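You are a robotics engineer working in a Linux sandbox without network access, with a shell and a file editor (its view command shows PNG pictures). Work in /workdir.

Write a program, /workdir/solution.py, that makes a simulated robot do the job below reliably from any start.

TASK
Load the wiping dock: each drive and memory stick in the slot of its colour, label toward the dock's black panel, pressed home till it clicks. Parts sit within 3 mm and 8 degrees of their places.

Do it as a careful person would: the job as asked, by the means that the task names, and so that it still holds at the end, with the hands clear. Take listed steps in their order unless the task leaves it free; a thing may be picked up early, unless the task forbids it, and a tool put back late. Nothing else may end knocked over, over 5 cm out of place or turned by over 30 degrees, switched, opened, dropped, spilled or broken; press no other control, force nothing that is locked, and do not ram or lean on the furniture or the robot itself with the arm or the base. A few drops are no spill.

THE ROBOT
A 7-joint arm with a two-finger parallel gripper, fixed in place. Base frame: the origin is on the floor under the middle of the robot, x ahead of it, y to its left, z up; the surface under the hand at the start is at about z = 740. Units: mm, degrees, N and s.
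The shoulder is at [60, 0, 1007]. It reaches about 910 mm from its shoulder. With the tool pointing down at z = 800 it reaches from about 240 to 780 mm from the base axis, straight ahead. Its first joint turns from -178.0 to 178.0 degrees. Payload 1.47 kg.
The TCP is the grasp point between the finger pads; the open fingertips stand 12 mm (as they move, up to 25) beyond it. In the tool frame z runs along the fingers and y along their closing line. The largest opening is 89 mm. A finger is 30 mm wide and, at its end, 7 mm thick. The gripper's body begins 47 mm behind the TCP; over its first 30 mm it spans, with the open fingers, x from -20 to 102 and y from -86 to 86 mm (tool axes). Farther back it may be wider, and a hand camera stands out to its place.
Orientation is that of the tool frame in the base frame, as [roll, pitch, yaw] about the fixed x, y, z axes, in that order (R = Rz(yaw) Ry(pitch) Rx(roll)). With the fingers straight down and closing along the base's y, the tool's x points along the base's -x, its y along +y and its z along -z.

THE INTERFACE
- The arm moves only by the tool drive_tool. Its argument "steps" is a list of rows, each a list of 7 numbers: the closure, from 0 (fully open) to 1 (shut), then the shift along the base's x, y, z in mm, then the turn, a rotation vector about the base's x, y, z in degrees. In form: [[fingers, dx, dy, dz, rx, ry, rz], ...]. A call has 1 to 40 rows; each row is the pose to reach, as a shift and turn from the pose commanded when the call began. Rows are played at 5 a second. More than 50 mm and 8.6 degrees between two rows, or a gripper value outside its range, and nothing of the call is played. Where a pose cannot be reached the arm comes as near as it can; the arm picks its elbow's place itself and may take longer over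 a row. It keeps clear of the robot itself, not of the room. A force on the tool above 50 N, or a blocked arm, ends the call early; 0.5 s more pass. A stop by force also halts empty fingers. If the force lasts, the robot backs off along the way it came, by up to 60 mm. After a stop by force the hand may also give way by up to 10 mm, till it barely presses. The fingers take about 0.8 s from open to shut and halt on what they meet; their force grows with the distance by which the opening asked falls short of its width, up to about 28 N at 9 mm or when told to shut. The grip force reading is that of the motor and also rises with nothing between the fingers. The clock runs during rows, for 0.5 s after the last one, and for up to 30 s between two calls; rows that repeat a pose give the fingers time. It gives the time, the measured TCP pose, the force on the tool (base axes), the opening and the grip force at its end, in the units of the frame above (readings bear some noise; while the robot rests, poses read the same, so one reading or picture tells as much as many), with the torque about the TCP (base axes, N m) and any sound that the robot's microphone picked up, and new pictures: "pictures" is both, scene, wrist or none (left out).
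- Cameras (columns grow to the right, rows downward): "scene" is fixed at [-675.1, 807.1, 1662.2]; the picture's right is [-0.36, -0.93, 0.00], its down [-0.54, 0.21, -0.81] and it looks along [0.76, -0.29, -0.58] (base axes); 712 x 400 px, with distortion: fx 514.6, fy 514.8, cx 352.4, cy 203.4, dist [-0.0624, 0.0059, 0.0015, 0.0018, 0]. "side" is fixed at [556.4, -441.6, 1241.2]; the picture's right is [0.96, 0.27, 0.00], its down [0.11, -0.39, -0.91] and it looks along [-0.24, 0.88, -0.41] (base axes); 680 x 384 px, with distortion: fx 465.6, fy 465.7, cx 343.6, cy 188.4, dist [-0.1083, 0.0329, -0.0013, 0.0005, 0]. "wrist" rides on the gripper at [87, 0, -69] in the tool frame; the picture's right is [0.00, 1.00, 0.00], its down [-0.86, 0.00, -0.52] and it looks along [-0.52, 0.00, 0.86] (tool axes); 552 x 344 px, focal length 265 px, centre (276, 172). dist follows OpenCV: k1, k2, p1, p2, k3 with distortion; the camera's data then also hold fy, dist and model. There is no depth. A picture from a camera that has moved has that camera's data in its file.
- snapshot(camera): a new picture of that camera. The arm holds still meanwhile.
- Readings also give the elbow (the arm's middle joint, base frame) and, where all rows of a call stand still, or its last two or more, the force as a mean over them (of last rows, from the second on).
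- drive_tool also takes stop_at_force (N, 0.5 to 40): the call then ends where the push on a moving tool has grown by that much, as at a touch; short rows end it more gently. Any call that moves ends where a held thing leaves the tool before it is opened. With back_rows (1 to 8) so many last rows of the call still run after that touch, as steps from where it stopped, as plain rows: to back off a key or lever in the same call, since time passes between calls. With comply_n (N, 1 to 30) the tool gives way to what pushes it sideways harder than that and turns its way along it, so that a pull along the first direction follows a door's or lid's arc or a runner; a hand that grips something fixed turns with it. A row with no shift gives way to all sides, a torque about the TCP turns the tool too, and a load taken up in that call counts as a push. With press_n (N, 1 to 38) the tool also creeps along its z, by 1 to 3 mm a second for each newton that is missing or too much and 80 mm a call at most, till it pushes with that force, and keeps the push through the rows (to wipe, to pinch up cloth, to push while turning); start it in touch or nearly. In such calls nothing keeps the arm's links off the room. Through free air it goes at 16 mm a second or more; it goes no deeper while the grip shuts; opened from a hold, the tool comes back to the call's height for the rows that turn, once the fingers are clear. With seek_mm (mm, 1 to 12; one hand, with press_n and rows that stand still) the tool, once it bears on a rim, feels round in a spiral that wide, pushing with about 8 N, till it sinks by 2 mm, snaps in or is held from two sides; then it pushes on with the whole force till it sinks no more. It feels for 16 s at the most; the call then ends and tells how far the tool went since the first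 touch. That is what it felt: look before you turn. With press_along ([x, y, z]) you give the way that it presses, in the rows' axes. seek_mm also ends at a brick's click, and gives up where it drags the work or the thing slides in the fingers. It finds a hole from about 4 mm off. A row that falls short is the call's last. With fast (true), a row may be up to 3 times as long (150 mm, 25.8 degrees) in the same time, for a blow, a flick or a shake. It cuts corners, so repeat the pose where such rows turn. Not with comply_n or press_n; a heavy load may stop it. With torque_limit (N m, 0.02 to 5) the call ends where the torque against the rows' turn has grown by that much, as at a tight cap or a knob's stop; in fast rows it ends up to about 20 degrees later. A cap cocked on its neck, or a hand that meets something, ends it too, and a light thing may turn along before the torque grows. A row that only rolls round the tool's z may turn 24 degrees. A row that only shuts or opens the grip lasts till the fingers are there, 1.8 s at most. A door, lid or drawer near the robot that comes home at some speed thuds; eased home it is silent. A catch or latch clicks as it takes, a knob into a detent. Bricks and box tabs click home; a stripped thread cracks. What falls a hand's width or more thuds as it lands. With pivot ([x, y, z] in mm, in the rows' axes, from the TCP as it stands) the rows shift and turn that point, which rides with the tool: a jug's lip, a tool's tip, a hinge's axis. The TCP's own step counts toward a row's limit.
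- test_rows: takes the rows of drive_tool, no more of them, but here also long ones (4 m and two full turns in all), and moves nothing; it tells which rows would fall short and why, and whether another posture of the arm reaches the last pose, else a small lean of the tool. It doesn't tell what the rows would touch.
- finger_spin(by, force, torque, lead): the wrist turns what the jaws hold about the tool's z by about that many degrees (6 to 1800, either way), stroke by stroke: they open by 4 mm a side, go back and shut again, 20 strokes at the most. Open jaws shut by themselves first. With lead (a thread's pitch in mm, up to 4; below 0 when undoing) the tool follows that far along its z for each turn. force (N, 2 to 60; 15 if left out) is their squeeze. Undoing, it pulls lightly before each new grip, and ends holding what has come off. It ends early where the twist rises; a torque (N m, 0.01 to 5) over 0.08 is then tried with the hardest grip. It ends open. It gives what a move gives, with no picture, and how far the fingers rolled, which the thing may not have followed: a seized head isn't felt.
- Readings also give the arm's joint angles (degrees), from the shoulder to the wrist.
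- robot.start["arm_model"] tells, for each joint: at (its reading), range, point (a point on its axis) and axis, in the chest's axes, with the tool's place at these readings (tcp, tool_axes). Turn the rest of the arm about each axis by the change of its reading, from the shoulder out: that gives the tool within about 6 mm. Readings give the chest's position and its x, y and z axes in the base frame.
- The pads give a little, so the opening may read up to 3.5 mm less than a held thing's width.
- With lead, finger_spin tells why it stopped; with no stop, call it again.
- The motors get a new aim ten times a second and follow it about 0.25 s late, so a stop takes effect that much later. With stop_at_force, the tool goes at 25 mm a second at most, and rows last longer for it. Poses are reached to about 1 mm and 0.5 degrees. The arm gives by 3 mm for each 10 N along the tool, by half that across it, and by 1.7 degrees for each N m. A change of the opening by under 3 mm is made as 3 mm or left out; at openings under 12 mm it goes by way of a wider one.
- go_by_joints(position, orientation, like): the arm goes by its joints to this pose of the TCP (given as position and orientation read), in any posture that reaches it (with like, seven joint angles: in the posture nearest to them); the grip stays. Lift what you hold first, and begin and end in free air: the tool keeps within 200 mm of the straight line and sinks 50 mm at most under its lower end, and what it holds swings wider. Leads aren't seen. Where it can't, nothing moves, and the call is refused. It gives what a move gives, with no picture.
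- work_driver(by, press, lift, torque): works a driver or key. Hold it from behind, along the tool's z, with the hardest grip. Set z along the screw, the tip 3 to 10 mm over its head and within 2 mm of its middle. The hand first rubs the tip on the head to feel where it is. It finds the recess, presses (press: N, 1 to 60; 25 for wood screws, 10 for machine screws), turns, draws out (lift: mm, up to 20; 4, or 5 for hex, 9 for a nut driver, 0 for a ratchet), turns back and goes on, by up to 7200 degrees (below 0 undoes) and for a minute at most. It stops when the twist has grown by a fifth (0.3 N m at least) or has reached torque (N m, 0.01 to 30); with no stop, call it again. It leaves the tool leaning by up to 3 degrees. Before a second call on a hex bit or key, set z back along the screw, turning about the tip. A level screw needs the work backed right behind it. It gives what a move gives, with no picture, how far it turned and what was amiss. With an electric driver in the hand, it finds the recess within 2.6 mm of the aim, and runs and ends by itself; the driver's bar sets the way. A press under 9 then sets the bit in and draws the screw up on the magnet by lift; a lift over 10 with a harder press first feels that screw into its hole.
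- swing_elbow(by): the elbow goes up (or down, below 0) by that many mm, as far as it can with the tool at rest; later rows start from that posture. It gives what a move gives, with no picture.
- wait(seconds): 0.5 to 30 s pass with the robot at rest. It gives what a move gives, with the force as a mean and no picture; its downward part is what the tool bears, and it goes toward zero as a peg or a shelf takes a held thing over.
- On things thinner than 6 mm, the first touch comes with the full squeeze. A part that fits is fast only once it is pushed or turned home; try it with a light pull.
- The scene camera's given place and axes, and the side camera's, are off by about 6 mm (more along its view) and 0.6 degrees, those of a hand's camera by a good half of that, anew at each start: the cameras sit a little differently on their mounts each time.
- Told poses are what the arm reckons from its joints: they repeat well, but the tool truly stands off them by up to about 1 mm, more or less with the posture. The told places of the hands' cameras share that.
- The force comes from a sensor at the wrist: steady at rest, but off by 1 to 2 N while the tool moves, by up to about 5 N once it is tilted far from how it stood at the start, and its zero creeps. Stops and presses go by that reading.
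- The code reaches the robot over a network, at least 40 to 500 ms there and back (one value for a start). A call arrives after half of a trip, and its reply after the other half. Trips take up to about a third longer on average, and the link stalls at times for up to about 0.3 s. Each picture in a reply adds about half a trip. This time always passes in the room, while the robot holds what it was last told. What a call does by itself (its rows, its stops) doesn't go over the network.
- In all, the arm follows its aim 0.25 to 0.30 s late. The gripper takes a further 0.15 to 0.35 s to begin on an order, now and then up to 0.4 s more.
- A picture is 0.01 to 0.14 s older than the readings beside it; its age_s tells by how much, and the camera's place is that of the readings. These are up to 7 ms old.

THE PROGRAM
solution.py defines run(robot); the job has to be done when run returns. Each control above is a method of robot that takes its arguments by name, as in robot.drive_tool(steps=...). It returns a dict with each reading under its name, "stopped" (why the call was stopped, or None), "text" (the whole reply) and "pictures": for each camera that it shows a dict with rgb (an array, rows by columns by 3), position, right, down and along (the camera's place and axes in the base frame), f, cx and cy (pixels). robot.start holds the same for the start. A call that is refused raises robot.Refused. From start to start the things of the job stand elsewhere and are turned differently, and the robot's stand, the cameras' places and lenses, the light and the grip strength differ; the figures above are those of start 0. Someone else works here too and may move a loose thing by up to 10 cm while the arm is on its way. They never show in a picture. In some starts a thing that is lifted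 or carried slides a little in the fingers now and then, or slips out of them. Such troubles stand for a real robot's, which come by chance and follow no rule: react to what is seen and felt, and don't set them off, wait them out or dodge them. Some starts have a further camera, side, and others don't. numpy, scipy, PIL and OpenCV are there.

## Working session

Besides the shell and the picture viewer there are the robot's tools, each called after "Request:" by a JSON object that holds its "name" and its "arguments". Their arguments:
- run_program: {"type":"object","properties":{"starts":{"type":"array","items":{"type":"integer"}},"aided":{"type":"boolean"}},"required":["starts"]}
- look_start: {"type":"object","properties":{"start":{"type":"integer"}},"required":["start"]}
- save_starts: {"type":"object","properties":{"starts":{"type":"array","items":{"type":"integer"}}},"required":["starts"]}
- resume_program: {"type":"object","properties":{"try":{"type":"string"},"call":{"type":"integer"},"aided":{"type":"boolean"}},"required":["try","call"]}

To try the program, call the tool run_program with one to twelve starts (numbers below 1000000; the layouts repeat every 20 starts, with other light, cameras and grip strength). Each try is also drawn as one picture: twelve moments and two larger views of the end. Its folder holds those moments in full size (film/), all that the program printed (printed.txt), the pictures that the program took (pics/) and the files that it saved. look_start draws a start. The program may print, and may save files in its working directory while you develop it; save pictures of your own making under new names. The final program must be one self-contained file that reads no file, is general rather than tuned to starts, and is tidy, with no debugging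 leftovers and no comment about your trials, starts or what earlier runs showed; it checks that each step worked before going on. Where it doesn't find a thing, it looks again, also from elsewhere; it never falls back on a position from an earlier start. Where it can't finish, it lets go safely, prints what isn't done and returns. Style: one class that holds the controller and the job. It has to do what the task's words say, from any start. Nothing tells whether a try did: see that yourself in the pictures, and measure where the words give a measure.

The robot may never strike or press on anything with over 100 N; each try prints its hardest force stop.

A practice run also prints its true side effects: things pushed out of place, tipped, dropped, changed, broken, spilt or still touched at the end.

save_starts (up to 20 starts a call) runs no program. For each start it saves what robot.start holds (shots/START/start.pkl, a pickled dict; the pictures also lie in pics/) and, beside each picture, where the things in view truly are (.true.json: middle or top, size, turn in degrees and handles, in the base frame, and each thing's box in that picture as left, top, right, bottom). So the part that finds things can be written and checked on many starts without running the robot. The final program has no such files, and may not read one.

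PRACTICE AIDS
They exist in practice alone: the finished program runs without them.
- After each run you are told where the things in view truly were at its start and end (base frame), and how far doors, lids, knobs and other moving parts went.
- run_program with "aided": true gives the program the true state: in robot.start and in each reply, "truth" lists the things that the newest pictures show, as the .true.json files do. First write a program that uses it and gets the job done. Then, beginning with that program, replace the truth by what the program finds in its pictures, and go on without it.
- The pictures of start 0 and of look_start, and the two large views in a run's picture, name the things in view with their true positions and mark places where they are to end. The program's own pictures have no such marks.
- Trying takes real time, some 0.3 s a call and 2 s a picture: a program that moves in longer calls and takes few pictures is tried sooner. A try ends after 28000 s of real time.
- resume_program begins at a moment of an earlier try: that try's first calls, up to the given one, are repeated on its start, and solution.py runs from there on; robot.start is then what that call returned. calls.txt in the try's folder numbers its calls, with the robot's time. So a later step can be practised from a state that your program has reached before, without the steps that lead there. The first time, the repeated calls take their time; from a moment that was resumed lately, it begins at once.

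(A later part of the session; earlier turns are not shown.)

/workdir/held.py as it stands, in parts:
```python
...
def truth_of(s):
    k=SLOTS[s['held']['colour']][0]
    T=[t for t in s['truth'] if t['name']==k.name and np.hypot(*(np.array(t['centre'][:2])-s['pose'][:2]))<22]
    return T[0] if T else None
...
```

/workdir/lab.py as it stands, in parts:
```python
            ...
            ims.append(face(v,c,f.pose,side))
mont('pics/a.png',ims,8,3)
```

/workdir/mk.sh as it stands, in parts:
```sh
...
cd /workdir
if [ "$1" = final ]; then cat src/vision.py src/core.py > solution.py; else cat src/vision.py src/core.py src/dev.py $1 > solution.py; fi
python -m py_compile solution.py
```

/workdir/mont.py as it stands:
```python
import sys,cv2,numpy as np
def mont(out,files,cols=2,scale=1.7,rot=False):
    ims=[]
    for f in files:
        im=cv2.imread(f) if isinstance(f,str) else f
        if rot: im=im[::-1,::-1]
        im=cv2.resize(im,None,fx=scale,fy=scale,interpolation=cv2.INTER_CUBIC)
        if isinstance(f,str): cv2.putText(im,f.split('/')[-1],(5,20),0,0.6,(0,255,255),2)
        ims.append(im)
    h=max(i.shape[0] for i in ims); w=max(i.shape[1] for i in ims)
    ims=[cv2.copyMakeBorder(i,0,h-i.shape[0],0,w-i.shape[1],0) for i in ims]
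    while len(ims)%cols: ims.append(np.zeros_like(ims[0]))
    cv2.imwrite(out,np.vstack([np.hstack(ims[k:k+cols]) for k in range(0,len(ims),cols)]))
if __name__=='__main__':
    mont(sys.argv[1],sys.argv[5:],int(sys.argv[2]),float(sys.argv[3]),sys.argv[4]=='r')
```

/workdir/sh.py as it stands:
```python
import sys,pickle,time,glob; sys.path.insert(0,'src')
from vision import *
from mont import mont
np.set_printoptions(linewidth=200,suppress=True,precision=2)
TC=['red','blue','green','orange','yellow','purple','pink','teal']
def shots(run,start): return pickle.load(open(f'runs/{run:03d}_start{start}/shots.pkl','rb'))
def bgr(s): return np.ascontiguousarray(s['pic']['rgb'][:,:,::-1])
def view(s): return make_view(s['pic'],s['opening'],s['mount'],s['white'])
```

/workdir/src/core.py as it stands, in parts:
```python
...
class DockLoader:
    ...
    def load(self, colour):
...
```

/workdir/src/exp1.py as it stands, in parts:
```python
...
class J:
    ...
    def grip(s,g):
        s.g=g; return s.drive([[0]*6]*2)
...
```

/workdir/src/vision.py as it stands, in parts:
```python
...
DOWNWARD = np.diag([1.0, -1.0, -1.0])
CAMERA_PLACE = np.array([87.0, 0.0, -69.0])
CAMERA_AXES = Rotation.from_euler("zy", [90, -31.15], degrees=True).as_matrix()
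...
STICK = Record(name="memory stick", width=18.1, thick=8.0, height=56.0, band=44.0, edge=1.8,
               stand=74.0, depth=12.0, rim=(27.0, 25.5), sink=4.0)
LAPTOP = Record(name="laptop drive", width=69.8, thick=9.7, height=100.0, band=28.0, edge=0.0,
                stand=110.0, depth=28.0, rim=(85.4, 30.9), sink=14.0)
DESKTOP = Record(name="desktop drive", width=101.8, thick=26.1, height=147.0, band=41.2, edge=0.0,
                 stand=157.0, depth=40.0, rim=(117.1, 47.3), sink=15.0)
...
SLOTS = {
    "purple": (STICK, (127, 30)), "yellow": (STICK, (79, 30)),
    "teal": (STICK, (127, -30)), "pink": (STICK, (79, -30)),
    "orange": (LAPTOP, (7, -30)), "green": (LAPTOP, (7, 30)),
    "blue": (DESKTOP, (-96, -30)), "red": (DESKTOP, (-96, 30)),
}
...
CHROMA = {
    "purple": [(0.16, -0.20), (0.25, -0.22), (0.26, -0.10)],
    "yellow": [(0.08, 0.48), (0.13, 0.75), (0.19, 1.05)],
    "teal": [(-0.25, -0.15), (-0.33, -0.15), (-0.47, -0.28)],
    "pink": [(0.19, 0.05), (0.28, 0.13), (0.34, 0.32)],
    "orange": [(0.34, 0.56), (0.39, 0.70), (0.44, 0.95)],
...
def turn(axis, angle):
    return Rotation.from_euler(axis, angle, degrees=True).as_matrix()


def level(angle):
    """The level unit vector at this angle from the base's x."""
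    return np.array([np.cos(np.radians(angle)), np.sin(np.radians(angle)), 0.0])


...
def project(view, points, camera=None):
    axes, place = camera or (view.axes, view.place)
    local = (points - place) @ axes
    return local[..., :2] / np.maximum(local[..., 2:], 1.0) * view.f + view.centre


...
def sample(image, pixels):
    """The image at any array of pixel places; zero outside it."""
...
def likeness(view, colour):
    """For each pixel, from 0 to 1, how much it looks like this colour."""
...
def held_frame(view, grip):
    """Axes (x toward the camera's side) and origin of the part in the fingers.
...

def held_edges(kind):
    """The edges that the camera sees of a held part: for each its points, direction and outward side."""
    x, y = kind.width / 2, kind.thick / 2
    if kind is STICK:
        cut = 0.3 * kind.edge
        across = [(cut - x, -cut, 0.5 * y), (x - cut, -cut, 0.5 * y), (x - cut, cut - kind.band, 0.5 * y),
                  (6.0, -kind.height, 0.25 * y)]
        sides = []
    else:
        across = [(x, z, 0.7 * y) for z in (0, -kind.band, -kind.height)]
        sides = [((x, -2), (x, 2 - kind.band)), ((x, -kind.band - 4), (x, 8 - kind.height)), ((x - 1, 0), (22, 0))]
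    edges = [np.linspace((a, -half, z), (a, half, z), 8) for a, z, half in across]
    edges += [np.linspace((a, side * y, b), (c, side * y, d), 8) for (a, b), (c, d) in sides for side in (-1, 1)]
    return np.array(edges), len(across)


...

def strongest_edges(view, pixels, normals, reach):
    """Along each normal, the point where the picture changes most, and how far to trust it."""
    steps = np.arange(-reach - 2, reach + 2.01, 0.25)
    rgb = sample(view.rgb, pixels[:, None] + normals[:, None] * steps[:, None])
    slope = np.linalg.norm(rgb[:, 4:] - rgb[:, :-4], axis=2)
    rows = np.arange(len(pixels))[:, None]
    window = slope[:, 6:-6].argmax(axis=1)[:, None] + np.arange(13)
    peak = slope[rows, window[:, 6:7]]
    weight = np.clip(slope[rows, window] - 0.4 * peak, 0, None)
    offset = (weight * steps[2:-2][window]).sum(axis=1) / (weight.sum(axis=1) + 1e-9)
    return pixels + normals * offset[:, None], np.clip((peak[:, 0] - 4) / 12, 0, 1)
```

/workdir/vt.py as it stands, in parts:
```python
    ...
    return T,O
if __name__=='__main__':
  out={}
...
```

```bash
cd /workdir && cat > slips.py <<'EOF'
from held import *
for run in sys.argv[1:]:
  for d in sorted(glob.glob(f'runs/{run}_start*'),key=lambda d:int(d.split('start')[1])):
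    S=pickle.load(open(d+'/shots.pkl','rb')); out=[]; cur=None
    for i,s in enumerate(S):
        if not s['held']: continue
        t=truth_of(s); k=SLOTS[s['held']['colour']][0]; tag=s['tag'].split('/')[-1]
        if tag=='pick': cur=[s['held']['colour'][:3]+':']; out.append(cur); z0=s['pose'][2]-t['centre'][2] if t else 0
        elif len(cur)<3 and t:
            sl=s['pose'][2]-t['centre'][2]-z0; dx=(np.array(t['centre'][:2])-s['pose'][:2])@level(s['pose'][3])[:2]
            cur.append('%.0f'%sl+('/%d,%.0f'%(t['tilt'],dx) if t['tilt']>1 or abs(dx)>2 else ''))
    print(d.split('/')[1],*[' '.join(c) for c in out],sep=' | ')
EOF
python slips.py 006 007
```

```text
006_start0 | pur: 0 0 | yel: 0 -0 | tea: 0 -0 | pin: 2 3 | pin: 4 4 | ora: -0 0 | gre: 0 0
006_start1 | yel: 3 4 | yel: 0 0 | tea: 0 -0 | pin: 2 3 | ora: 0 -0 | gre: 0 0
007_start2 | pur: 0 -0 | yel: 1 1 | tea: -1 0 | tea: 1 2 | pin: -0 -0 | ora: -0 -0
007_start3 | pur: 0 -0 | yel: -0 -0 | tea: 0 0 | pin: 22 23 | ora: 7/2,1 7/2,1 | gre: -0 0 | red: 1 1 | blu: 11/2,1 | blu: 1/12,10
007_start4 | pur: 2 2 | yel: 3 2 | tea: -0 0 | pin: 2 3 | ora: 34 34 | ora: -0 0 | gre: 0 -0 | blu: 0 0 | red: 1 | red: 0
007_start5 | pur: 0 0 | yel: -0 0 | tea: 0 -0 | pin: 2 5 | ora: 0 -0 | gre: -0 0 | red: 1 1 | blu: 1 | blu: 1
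007_start6 | pur: -0 -0 | yel: -1 0 | tea: -0 -0 | pin: 0/0,-2 0/0,-2 | ora: -0/0,-2 -0 | gre: -0 0 | red: 0 1 | blu: 0 | blu: 1
007_start7 | pur: -0 -1 | yel: 0 -0 | tea: 0 0 | pin: -0 -0 | ora: 7/2,-0 13/4,1 | ora: 4/16,9 4/16,9 | gre: 36 36/3,-1 | red: 0 1 | blu: 1 | blu: 20
```

```bash
cd /workdir && python - <<'EOF'
s=open('src/vision.py').read()
i=s.index('def held_edges'); j=s.index('def strongest_edges')
s=s[:i]+'''def held_model(kind):
    """What the camera sees of a held part: edges across it, edges along it, and lines on its faces."""
    x, y = kind.width / 2, kind.thick / 2

    def across(*places):
        return np.array([np.linspace((a, -share * y, z), (a, share * y, z), 8) for a, z, share in places])

    if kind is STICK:
        cut = 0.3 * kind.edge
        return Record(across=across((cut - x, -cut, 0.5), (x - cut, -cut, 0.5), (x - cut, cut - kind.band, 0.5),
                                    (6.0, -kind.height, 0.25)),
                      along=np.array([np.linspace((x - 1, side * y, 14 - kind.band), (x - 1, side * y, 2 - kind.band), 8)
                                      for side in (-1, 1)]),
                      coloured=across(*[(x, -z, 0.4) for z in (4, 15, 30, 41)]),
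                      dark=np.zeros((0, 8, 3)),
                      beyond=across((x + 2, -kind.height - 3, 0.8), (-x - 3, 0, 0.4)))
    body = kind.band + np.array([0.08, 0.5, 0.9]) * (kind.height - kind.band)
    sides = [((x, -2), (x, 2 - kind.band)), ((x, -body[0]), (x, -body[2])), ((x - 1, 0), (22, 0))]
    return Record(across=across(*[(x, z, 0.7) for z in (0, -kind.band, -kind.height)]),
                  along=np.array([np.linspace((a, side * y, b), (c, side * y, d), 8)
                                  for (a, b), (c, d) in sides for side in (-1, 1)]),
                  coloured=across((x - 4, 0, 0.7), (x, -0.2 * kind.band, 0.7), (x, -0.8 * kind.band, 0.7)),
                  dark=across(*[(x, -z, 0.7) for z in body]),
                  beyond=across((x + 3, -kind.height, 0.7)))


def held_pixels(view, kind, points, places, tilt):
    """Where a held part's points show for each of these places of the TCP.

    Where the top hides a drive's narrow side, that side's points fall on the top's edge.
    """
    axes = view.tool_axes @ turn("y", -tilt) @ DOWNWARD
    points = np.repeat(points[None], len(places), axis=0)
    points[(view.place - view.tool_place) @ axes[:, 0] + places[:, 0] < kind.width / 2, ..., 2] = 0
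    return project(view, (points - places[:, None, None]) @ axes.T + view.tool_place)


def fit_held(view, colour, grip):
    """The grip as a view shows it, for a part that may have slid and turned about the pads since it was taken."""
    kind = SLOTS[colour][0]
    model = held_model(kind)
    logs = cv2.GaussianBlur(np.log(view.rgb + 15), (0, 0), 1.0)
    slopes = [np.linalg.norm(slope, axis=2) for slope in np.gradient(logs, axis=(0, 1))]
    hue = np.array(CHROMA[colour][1], np.float32)
    agreement = view.chroma @ hue / np.linalg.norm(hue) / np.maximum(np.linalg.norm(view.chroma, axis=2), 0.2)
    coloured = np.clip((agreement - 0.5) / 0.4, 0, 1)
    dark = np.clip((0.6 - view.light) / 0.2, 0, 1) * np.clip((0.6 - np.linalg.norm(view.chroma, axis=2)) / 0.2, 0, 1)
    cues = [(model.across, slopes[0] / (slopes[0] + 0.06), 1.0), (model.along, slopes[1] / (slopes[1] + 0.06), 0.5),
            (model.coloured, coloured, 0.3), (model.dark, dark, 0.3),
            (model.beyond, np.clip(view.light / 0.5, 0, 1) * (1 - likeness(view, colour)), 0.4)]

    def on_centre_line(tilt):
        return grip[0] - PAD_CENTRE * (np.sin(np.radians(tilt)) - np.sin(np.radians(grip[3])))

    slides = np.array([[x, 0, z] for x in (-1.4, -0.7, 0, 0.7, 1.4) for z in np.arange(-5, 30 - grip[2], 0.8)])
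    best_score, state = -np.inf, None
    for tilt in grip[3] + np.arange(-26, 26.1, 0.4):
        places = slides + [on_centre_line(tilt), 0, grip[2]]
        scores = sum(weight * sample(image, held_pixels(view, kind, points, places, tilt)).mean(axis=2).sum(axis=1)
                     for points, image, weight in cues if len(points))
        scores -= 0.05 * abs(slides[:, 0]) + 0.003 * abs(slides[:, 2]) + 0.005 * abs(tilt - grip[3])
        if scores.max() > best_score:
            best_score, state = scores.max(), np.array([*places[scores.argmax()], tilt, 0.0])

    edges = np.concatenate([model.across, model.along])
    lengthwise = np.arange(len(edges)) >= len(model.across)
    for reach in (2.0, 1.5):
        pixels = held_pixels(view, kind, edges, state[None, :3], state[3])[0]
        normals = (pixels[:, -1] - pixels[:, 0])[:, ::-1] * [1, -1]
        normals /= np.linalg.norm(normals, axis=1, keepdims=True) + 1e-9
        normals[lengthwise] *= np.sign(normals[lengthwise, :1] * edges[lengthwise, 0, 1:2])
        normals = np.repeat(normals, edges.shape[1], axis=0)
        found, trust = strongest_edges(view, pixels.reshape(-1, 2), normals, reach)

        def residuals(state):
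            pixels = held_pixels(view, kind, edges, state[None, :3], state[3]).reshape(-1, 2)
            misses = ((pixels - found) * normals).sum(axis=1) + state[4] * np.repeat(lengthwise, edges.shape[1])
            return np.concatenate([trust * np.arcsinh(misses / 0.5) * 0.5,
                                   [state[0] - on_centre_line(state[3]), state[1], 4 * state[4]]])

        state = least_squares(residuals, state).x
    return Record(grip=state[:4], bias=state[4], score=best_score / sum(len(points) * weight for points, _, weight in cues),
                  misses=residuals(state)[:-3].reshape(len(edges), -1).mean(axis=1), pixels=held_pixels(view, kind, edges, state[None, :3], state[3])[0])


'''+s[j:]
s=s.replace('''CAMERA_PLACE = ''','''PAD_CENTRE = 8.0
CAMERA_PLACE = ''')
open('src/vision.py','w').write(s)
EOF
cat > held.py <<'EOF'
from sh import *
from multiprocessing import Pool
def truth_of(s):
    k=SLOTS[s['held']['colour']][0]
    T=[t for t in (s['truth'] or []) if t['name']==k.name and np.hypot(*(np.array(t['centre'][:2])-s['pose'][:2]))<25 and abs(t['centre'][2]-s['pose'][2])<110]
    return T[0] if T else None
def test(a):
    name,s=a; c=s['held']['colour']; k=SLOTS[c][0]; v=view(s); t=truth_of(s); g0=s['held'].get('taken',s['held']['grip'])
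    f=fit_held(v,c,g0); ax,o=held_frame(v,f.grip); cen=o-ax[:,2]*k.height/2
    e=(cen-t['centre'])@ax if t else np.zeros(3); tl=np.degrees(np.arccos(ax[2,2]))
    im=cv2.resize(bgr(s)[60:344,196:356],None,fx=3,fy=3,interpolation=cv2.INTER_CUBIC)
    for p in f.pixels.reshape(-1,2): cv2.circle(im,tuple(((p-[196,60]+.5)*3).astype(int)),1,(0,255,255),-1)
    cv2.putText(im,name,(5,25),0,0.9,(0,0,255),2)
    return Record(name=name,c=c,k=k.name,tag=s['tag'].split('/')[-1],d=f.grip-g0,t0=g0[3],e=e,et=tl-(t['tilt'] if t else 0),tt=t and t['tilt'],f=f,im=im)
def show(r): print(r.name,r.c,r.tag,'d',r.d.round(1),'t0',r.t0,'err',r.e.round(1),'tilt %s %+.1f'%(r.tt,r.et),'sc %.2f b %.2f'%(r.f.score,r.f.bias))
if __name__=='__main__':
    J=[]
    for run in sys.argv[1:]:
      for d in sorted(glob.glob(f'runs/{run}_start*')):
        S=pickle.load(open(d+'/shots.pkl','rb'))
        for i,s in enumerate(S):
            if s['held'] and s['tag'].split('/')[-1]!='pick' and S[i-1]['tag'].split('/')[-1]!='enter' and truth_of(s) and not '007_start2' in d: J.append((d[5:8]+'/'+d.split('start')[1]+'/'+str(i),s))
    t=time.time(); R=Pool(8).map(test,J); print(len(R),time.time()-t)
    bad=[r for r in R if abs(r.e[0])>2 or abs(r.e[2])>3 or abs(r.et)>2]
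    for k in (STICK,LAPTOP,DESKTOP):
      for tag in sorted({r.tag for r in R}):
        G=[r for r in R if r.k==k.name and r.tag==tag and not any(r is b for b in bad)]
        if G: print(k.name,tag,len(G),'err',np.mean([r.e for r in G],0),np.std([r.e for r in G],0),'d',np.median([r.d for r in G],0),'sd tilt %.2f'%np.std([r.et for r in G]),'sc %.2f b %.2f'%(min(r.f.score for r in G),np.mean([r.f.bias for r in G])),np.mean([r.f.misses for r in G],0).round(1))
    for r in bad[:24]: show(r)
    print('bad',len(bad))
    big=[r for r in R if abs(r.d[2])>10 or abs(r.d[3])>6]
    mont('pics/a.png',[r.im for r in (bad+big)[:12]],6,0.6)
EOF
nproc; OMP_NUM_THREADS=1 python held.py 006 007
```

```text
2
110 29.631840467453003
memory stick carry 23 err [ 0.08  0.02 -0.17] [0.86 0.61 0.94] d [-0.25 -0.11  0.27  0.28] sd tilt 0.79 sc 0.71 b -0.23 [ 0.  -0.   0.2 -0.2  0.4  0.5]
memory stick enter 27 err [ 0.05 -0.17 -0.13] [0.89 0.52 0.99] d [-0.11  0.    0.85  0.42] sd tilt 0.67 sc 0.73 b -0.22 [ 0.1 -0.1  0.3 -0.2  0.4  0.5]
laptop drive carry 13 err [ 0.23 -0.03  1.2 ] [0.83 0.61 1.04] d [-0.47 -0.13 -1.13  0.69] sd tilt 0.74 sc 0.78 b 0.04 [ 0.1 -0.   0.1 -0.  -0.  -0.4 -0.5  0.3  0.3]
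laptop drive enter 11 err [ 0.67 -0.02  1.46] [0.84 0.54 0.57] d [-0.78 -0.2  -1.29  0.65] sd tilt 0.55 sc 0.67 b 0.06 [ 0.1 -0.   0.1 -0.1  0.1 -0.4 -0.6  0.3  0.3]
desktop drive carry 15 err [-0.14 -0.15  0.52] [0.77 1.12 0.69] d [ 0.28 -0.05 -0.26  0.12] sd tilt 0.55 sc 0.70 b 0.12 [ 0.   0.4  0.  -0.  -0.2 -0.4 -0.3  0.1  0.2]
desktop drive enter 5 err [0.17 0.4  0.44] [0.59 0.59 0.88] d [ 0.23  0.02 -0.32  0.18] sd tilt 0.65 sc 0.71 b 0.12 [ 0.   0.3 -0.   0.  -0.3 -0.2 -0.3 -0.   0.2]
006/0/47 yellow carry d [ 1.9 -0.3  0.7 -3.2] t0 12.0 err [-0.9  0.8 -0.7] tilt 1 +2.5 sc 0.80 b -0.31
006/1/137 pink carry d [-1.9 -0.1 -1.5  0.8] t0 12.0 err [ 0.9 -0.   5.1] tilt 1 -0.1 sc 0.78 b -0.26
007/4/26 yellow carry d [-1.  -0.1  2.8  4.2] t0 12.0 err [-2.1 -0.2  0. ] tilt 1 +3.0 sc 0.76 b -0.27
007/5/48 orange carry d [-1.1 -0.2 -1.9  0.9] t0 12.0 err [2.  0.3 1.7] tilt 0 +0.8 sc 0.84 b 0.05
007/5/49 orange enter d [-1.  -0.2 -1.4  0.9] t0 12.0 err [2.3 0.7 0.4] tilt 0 +0.8 sc 0.85 b -0.01
007/6/16 purple carry d [-1.5  0.6 -1.3  1.7] t0 12.0 err [2.1 0.3 0.8] tilt 0 +1.6 sc 0.81 b -0.14
007/6/17 purple enter d [-1.3 -0.5 -1.1  1.5] t0 12.0 err [2.6 2.2 0.9] tilt 0 +1.3 sc 0.81 b -0.12
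007/6/48 pink carry d [ 0.8 -0.1 -2.8 -1.5] t0 12.0 err [2.8 0.9 2. ] tilt 0 +1.6 sc 0.78 b -0.23
007/6/49 pink enter d [-1.2 -0.  -2.6  1.9] t0 12.0 err [2.7 0.6 1.9] tilt 0 +1.8 sc 0.78 b -0.29
007/6/56 orange carry d [-0.5  0.1 -2.2  1. ] t0 12.0 err [2.2 0.9 2.7] tilt 0 +1.0 sc 0.84 b 0.12
007/6/57 orange enter d [-0.4  0.1 -2.1  0.9] t0 12.0 err [2.2 0.4 2.7] tilt 0 +0.9 sc 0.83 b 0.16
007/6/65 green enter d [-0.1  0.3 -2.9  0.8] t0 12.0 err [-0.7 -1.7  3.2] tilt 0 +1.0 sc 0.82 b 0.21
007/7/26 yellow carry d [ 0.5 -0.1  0.7  3.8] t0 12.0 err [-2.3 -0.  -0.3] tilt 0 +3.7 sc 0.78 b -0.27
007/7/54 orange carry d [ 0.2 -0.   4.7 -1.5] t0 12.0 err [1.2 0.4 3.4] tilt 2 -0.9 sc 0.87 b 0.13
007/7/55 orange enter d [ 0.7  0.   9.8 -2.9] t0 12.0 err [1.  0.2 4.9] tilt 4 -0.9 sc 0.84 b 0.18
007/7/80 green enter d [-4.7 -0.1  7.2 39.1] t0 12.0 err [-40.7  -3.9  12.5] tilt 3 +36.4 sc 0.74 b 0.04
bad 16
```

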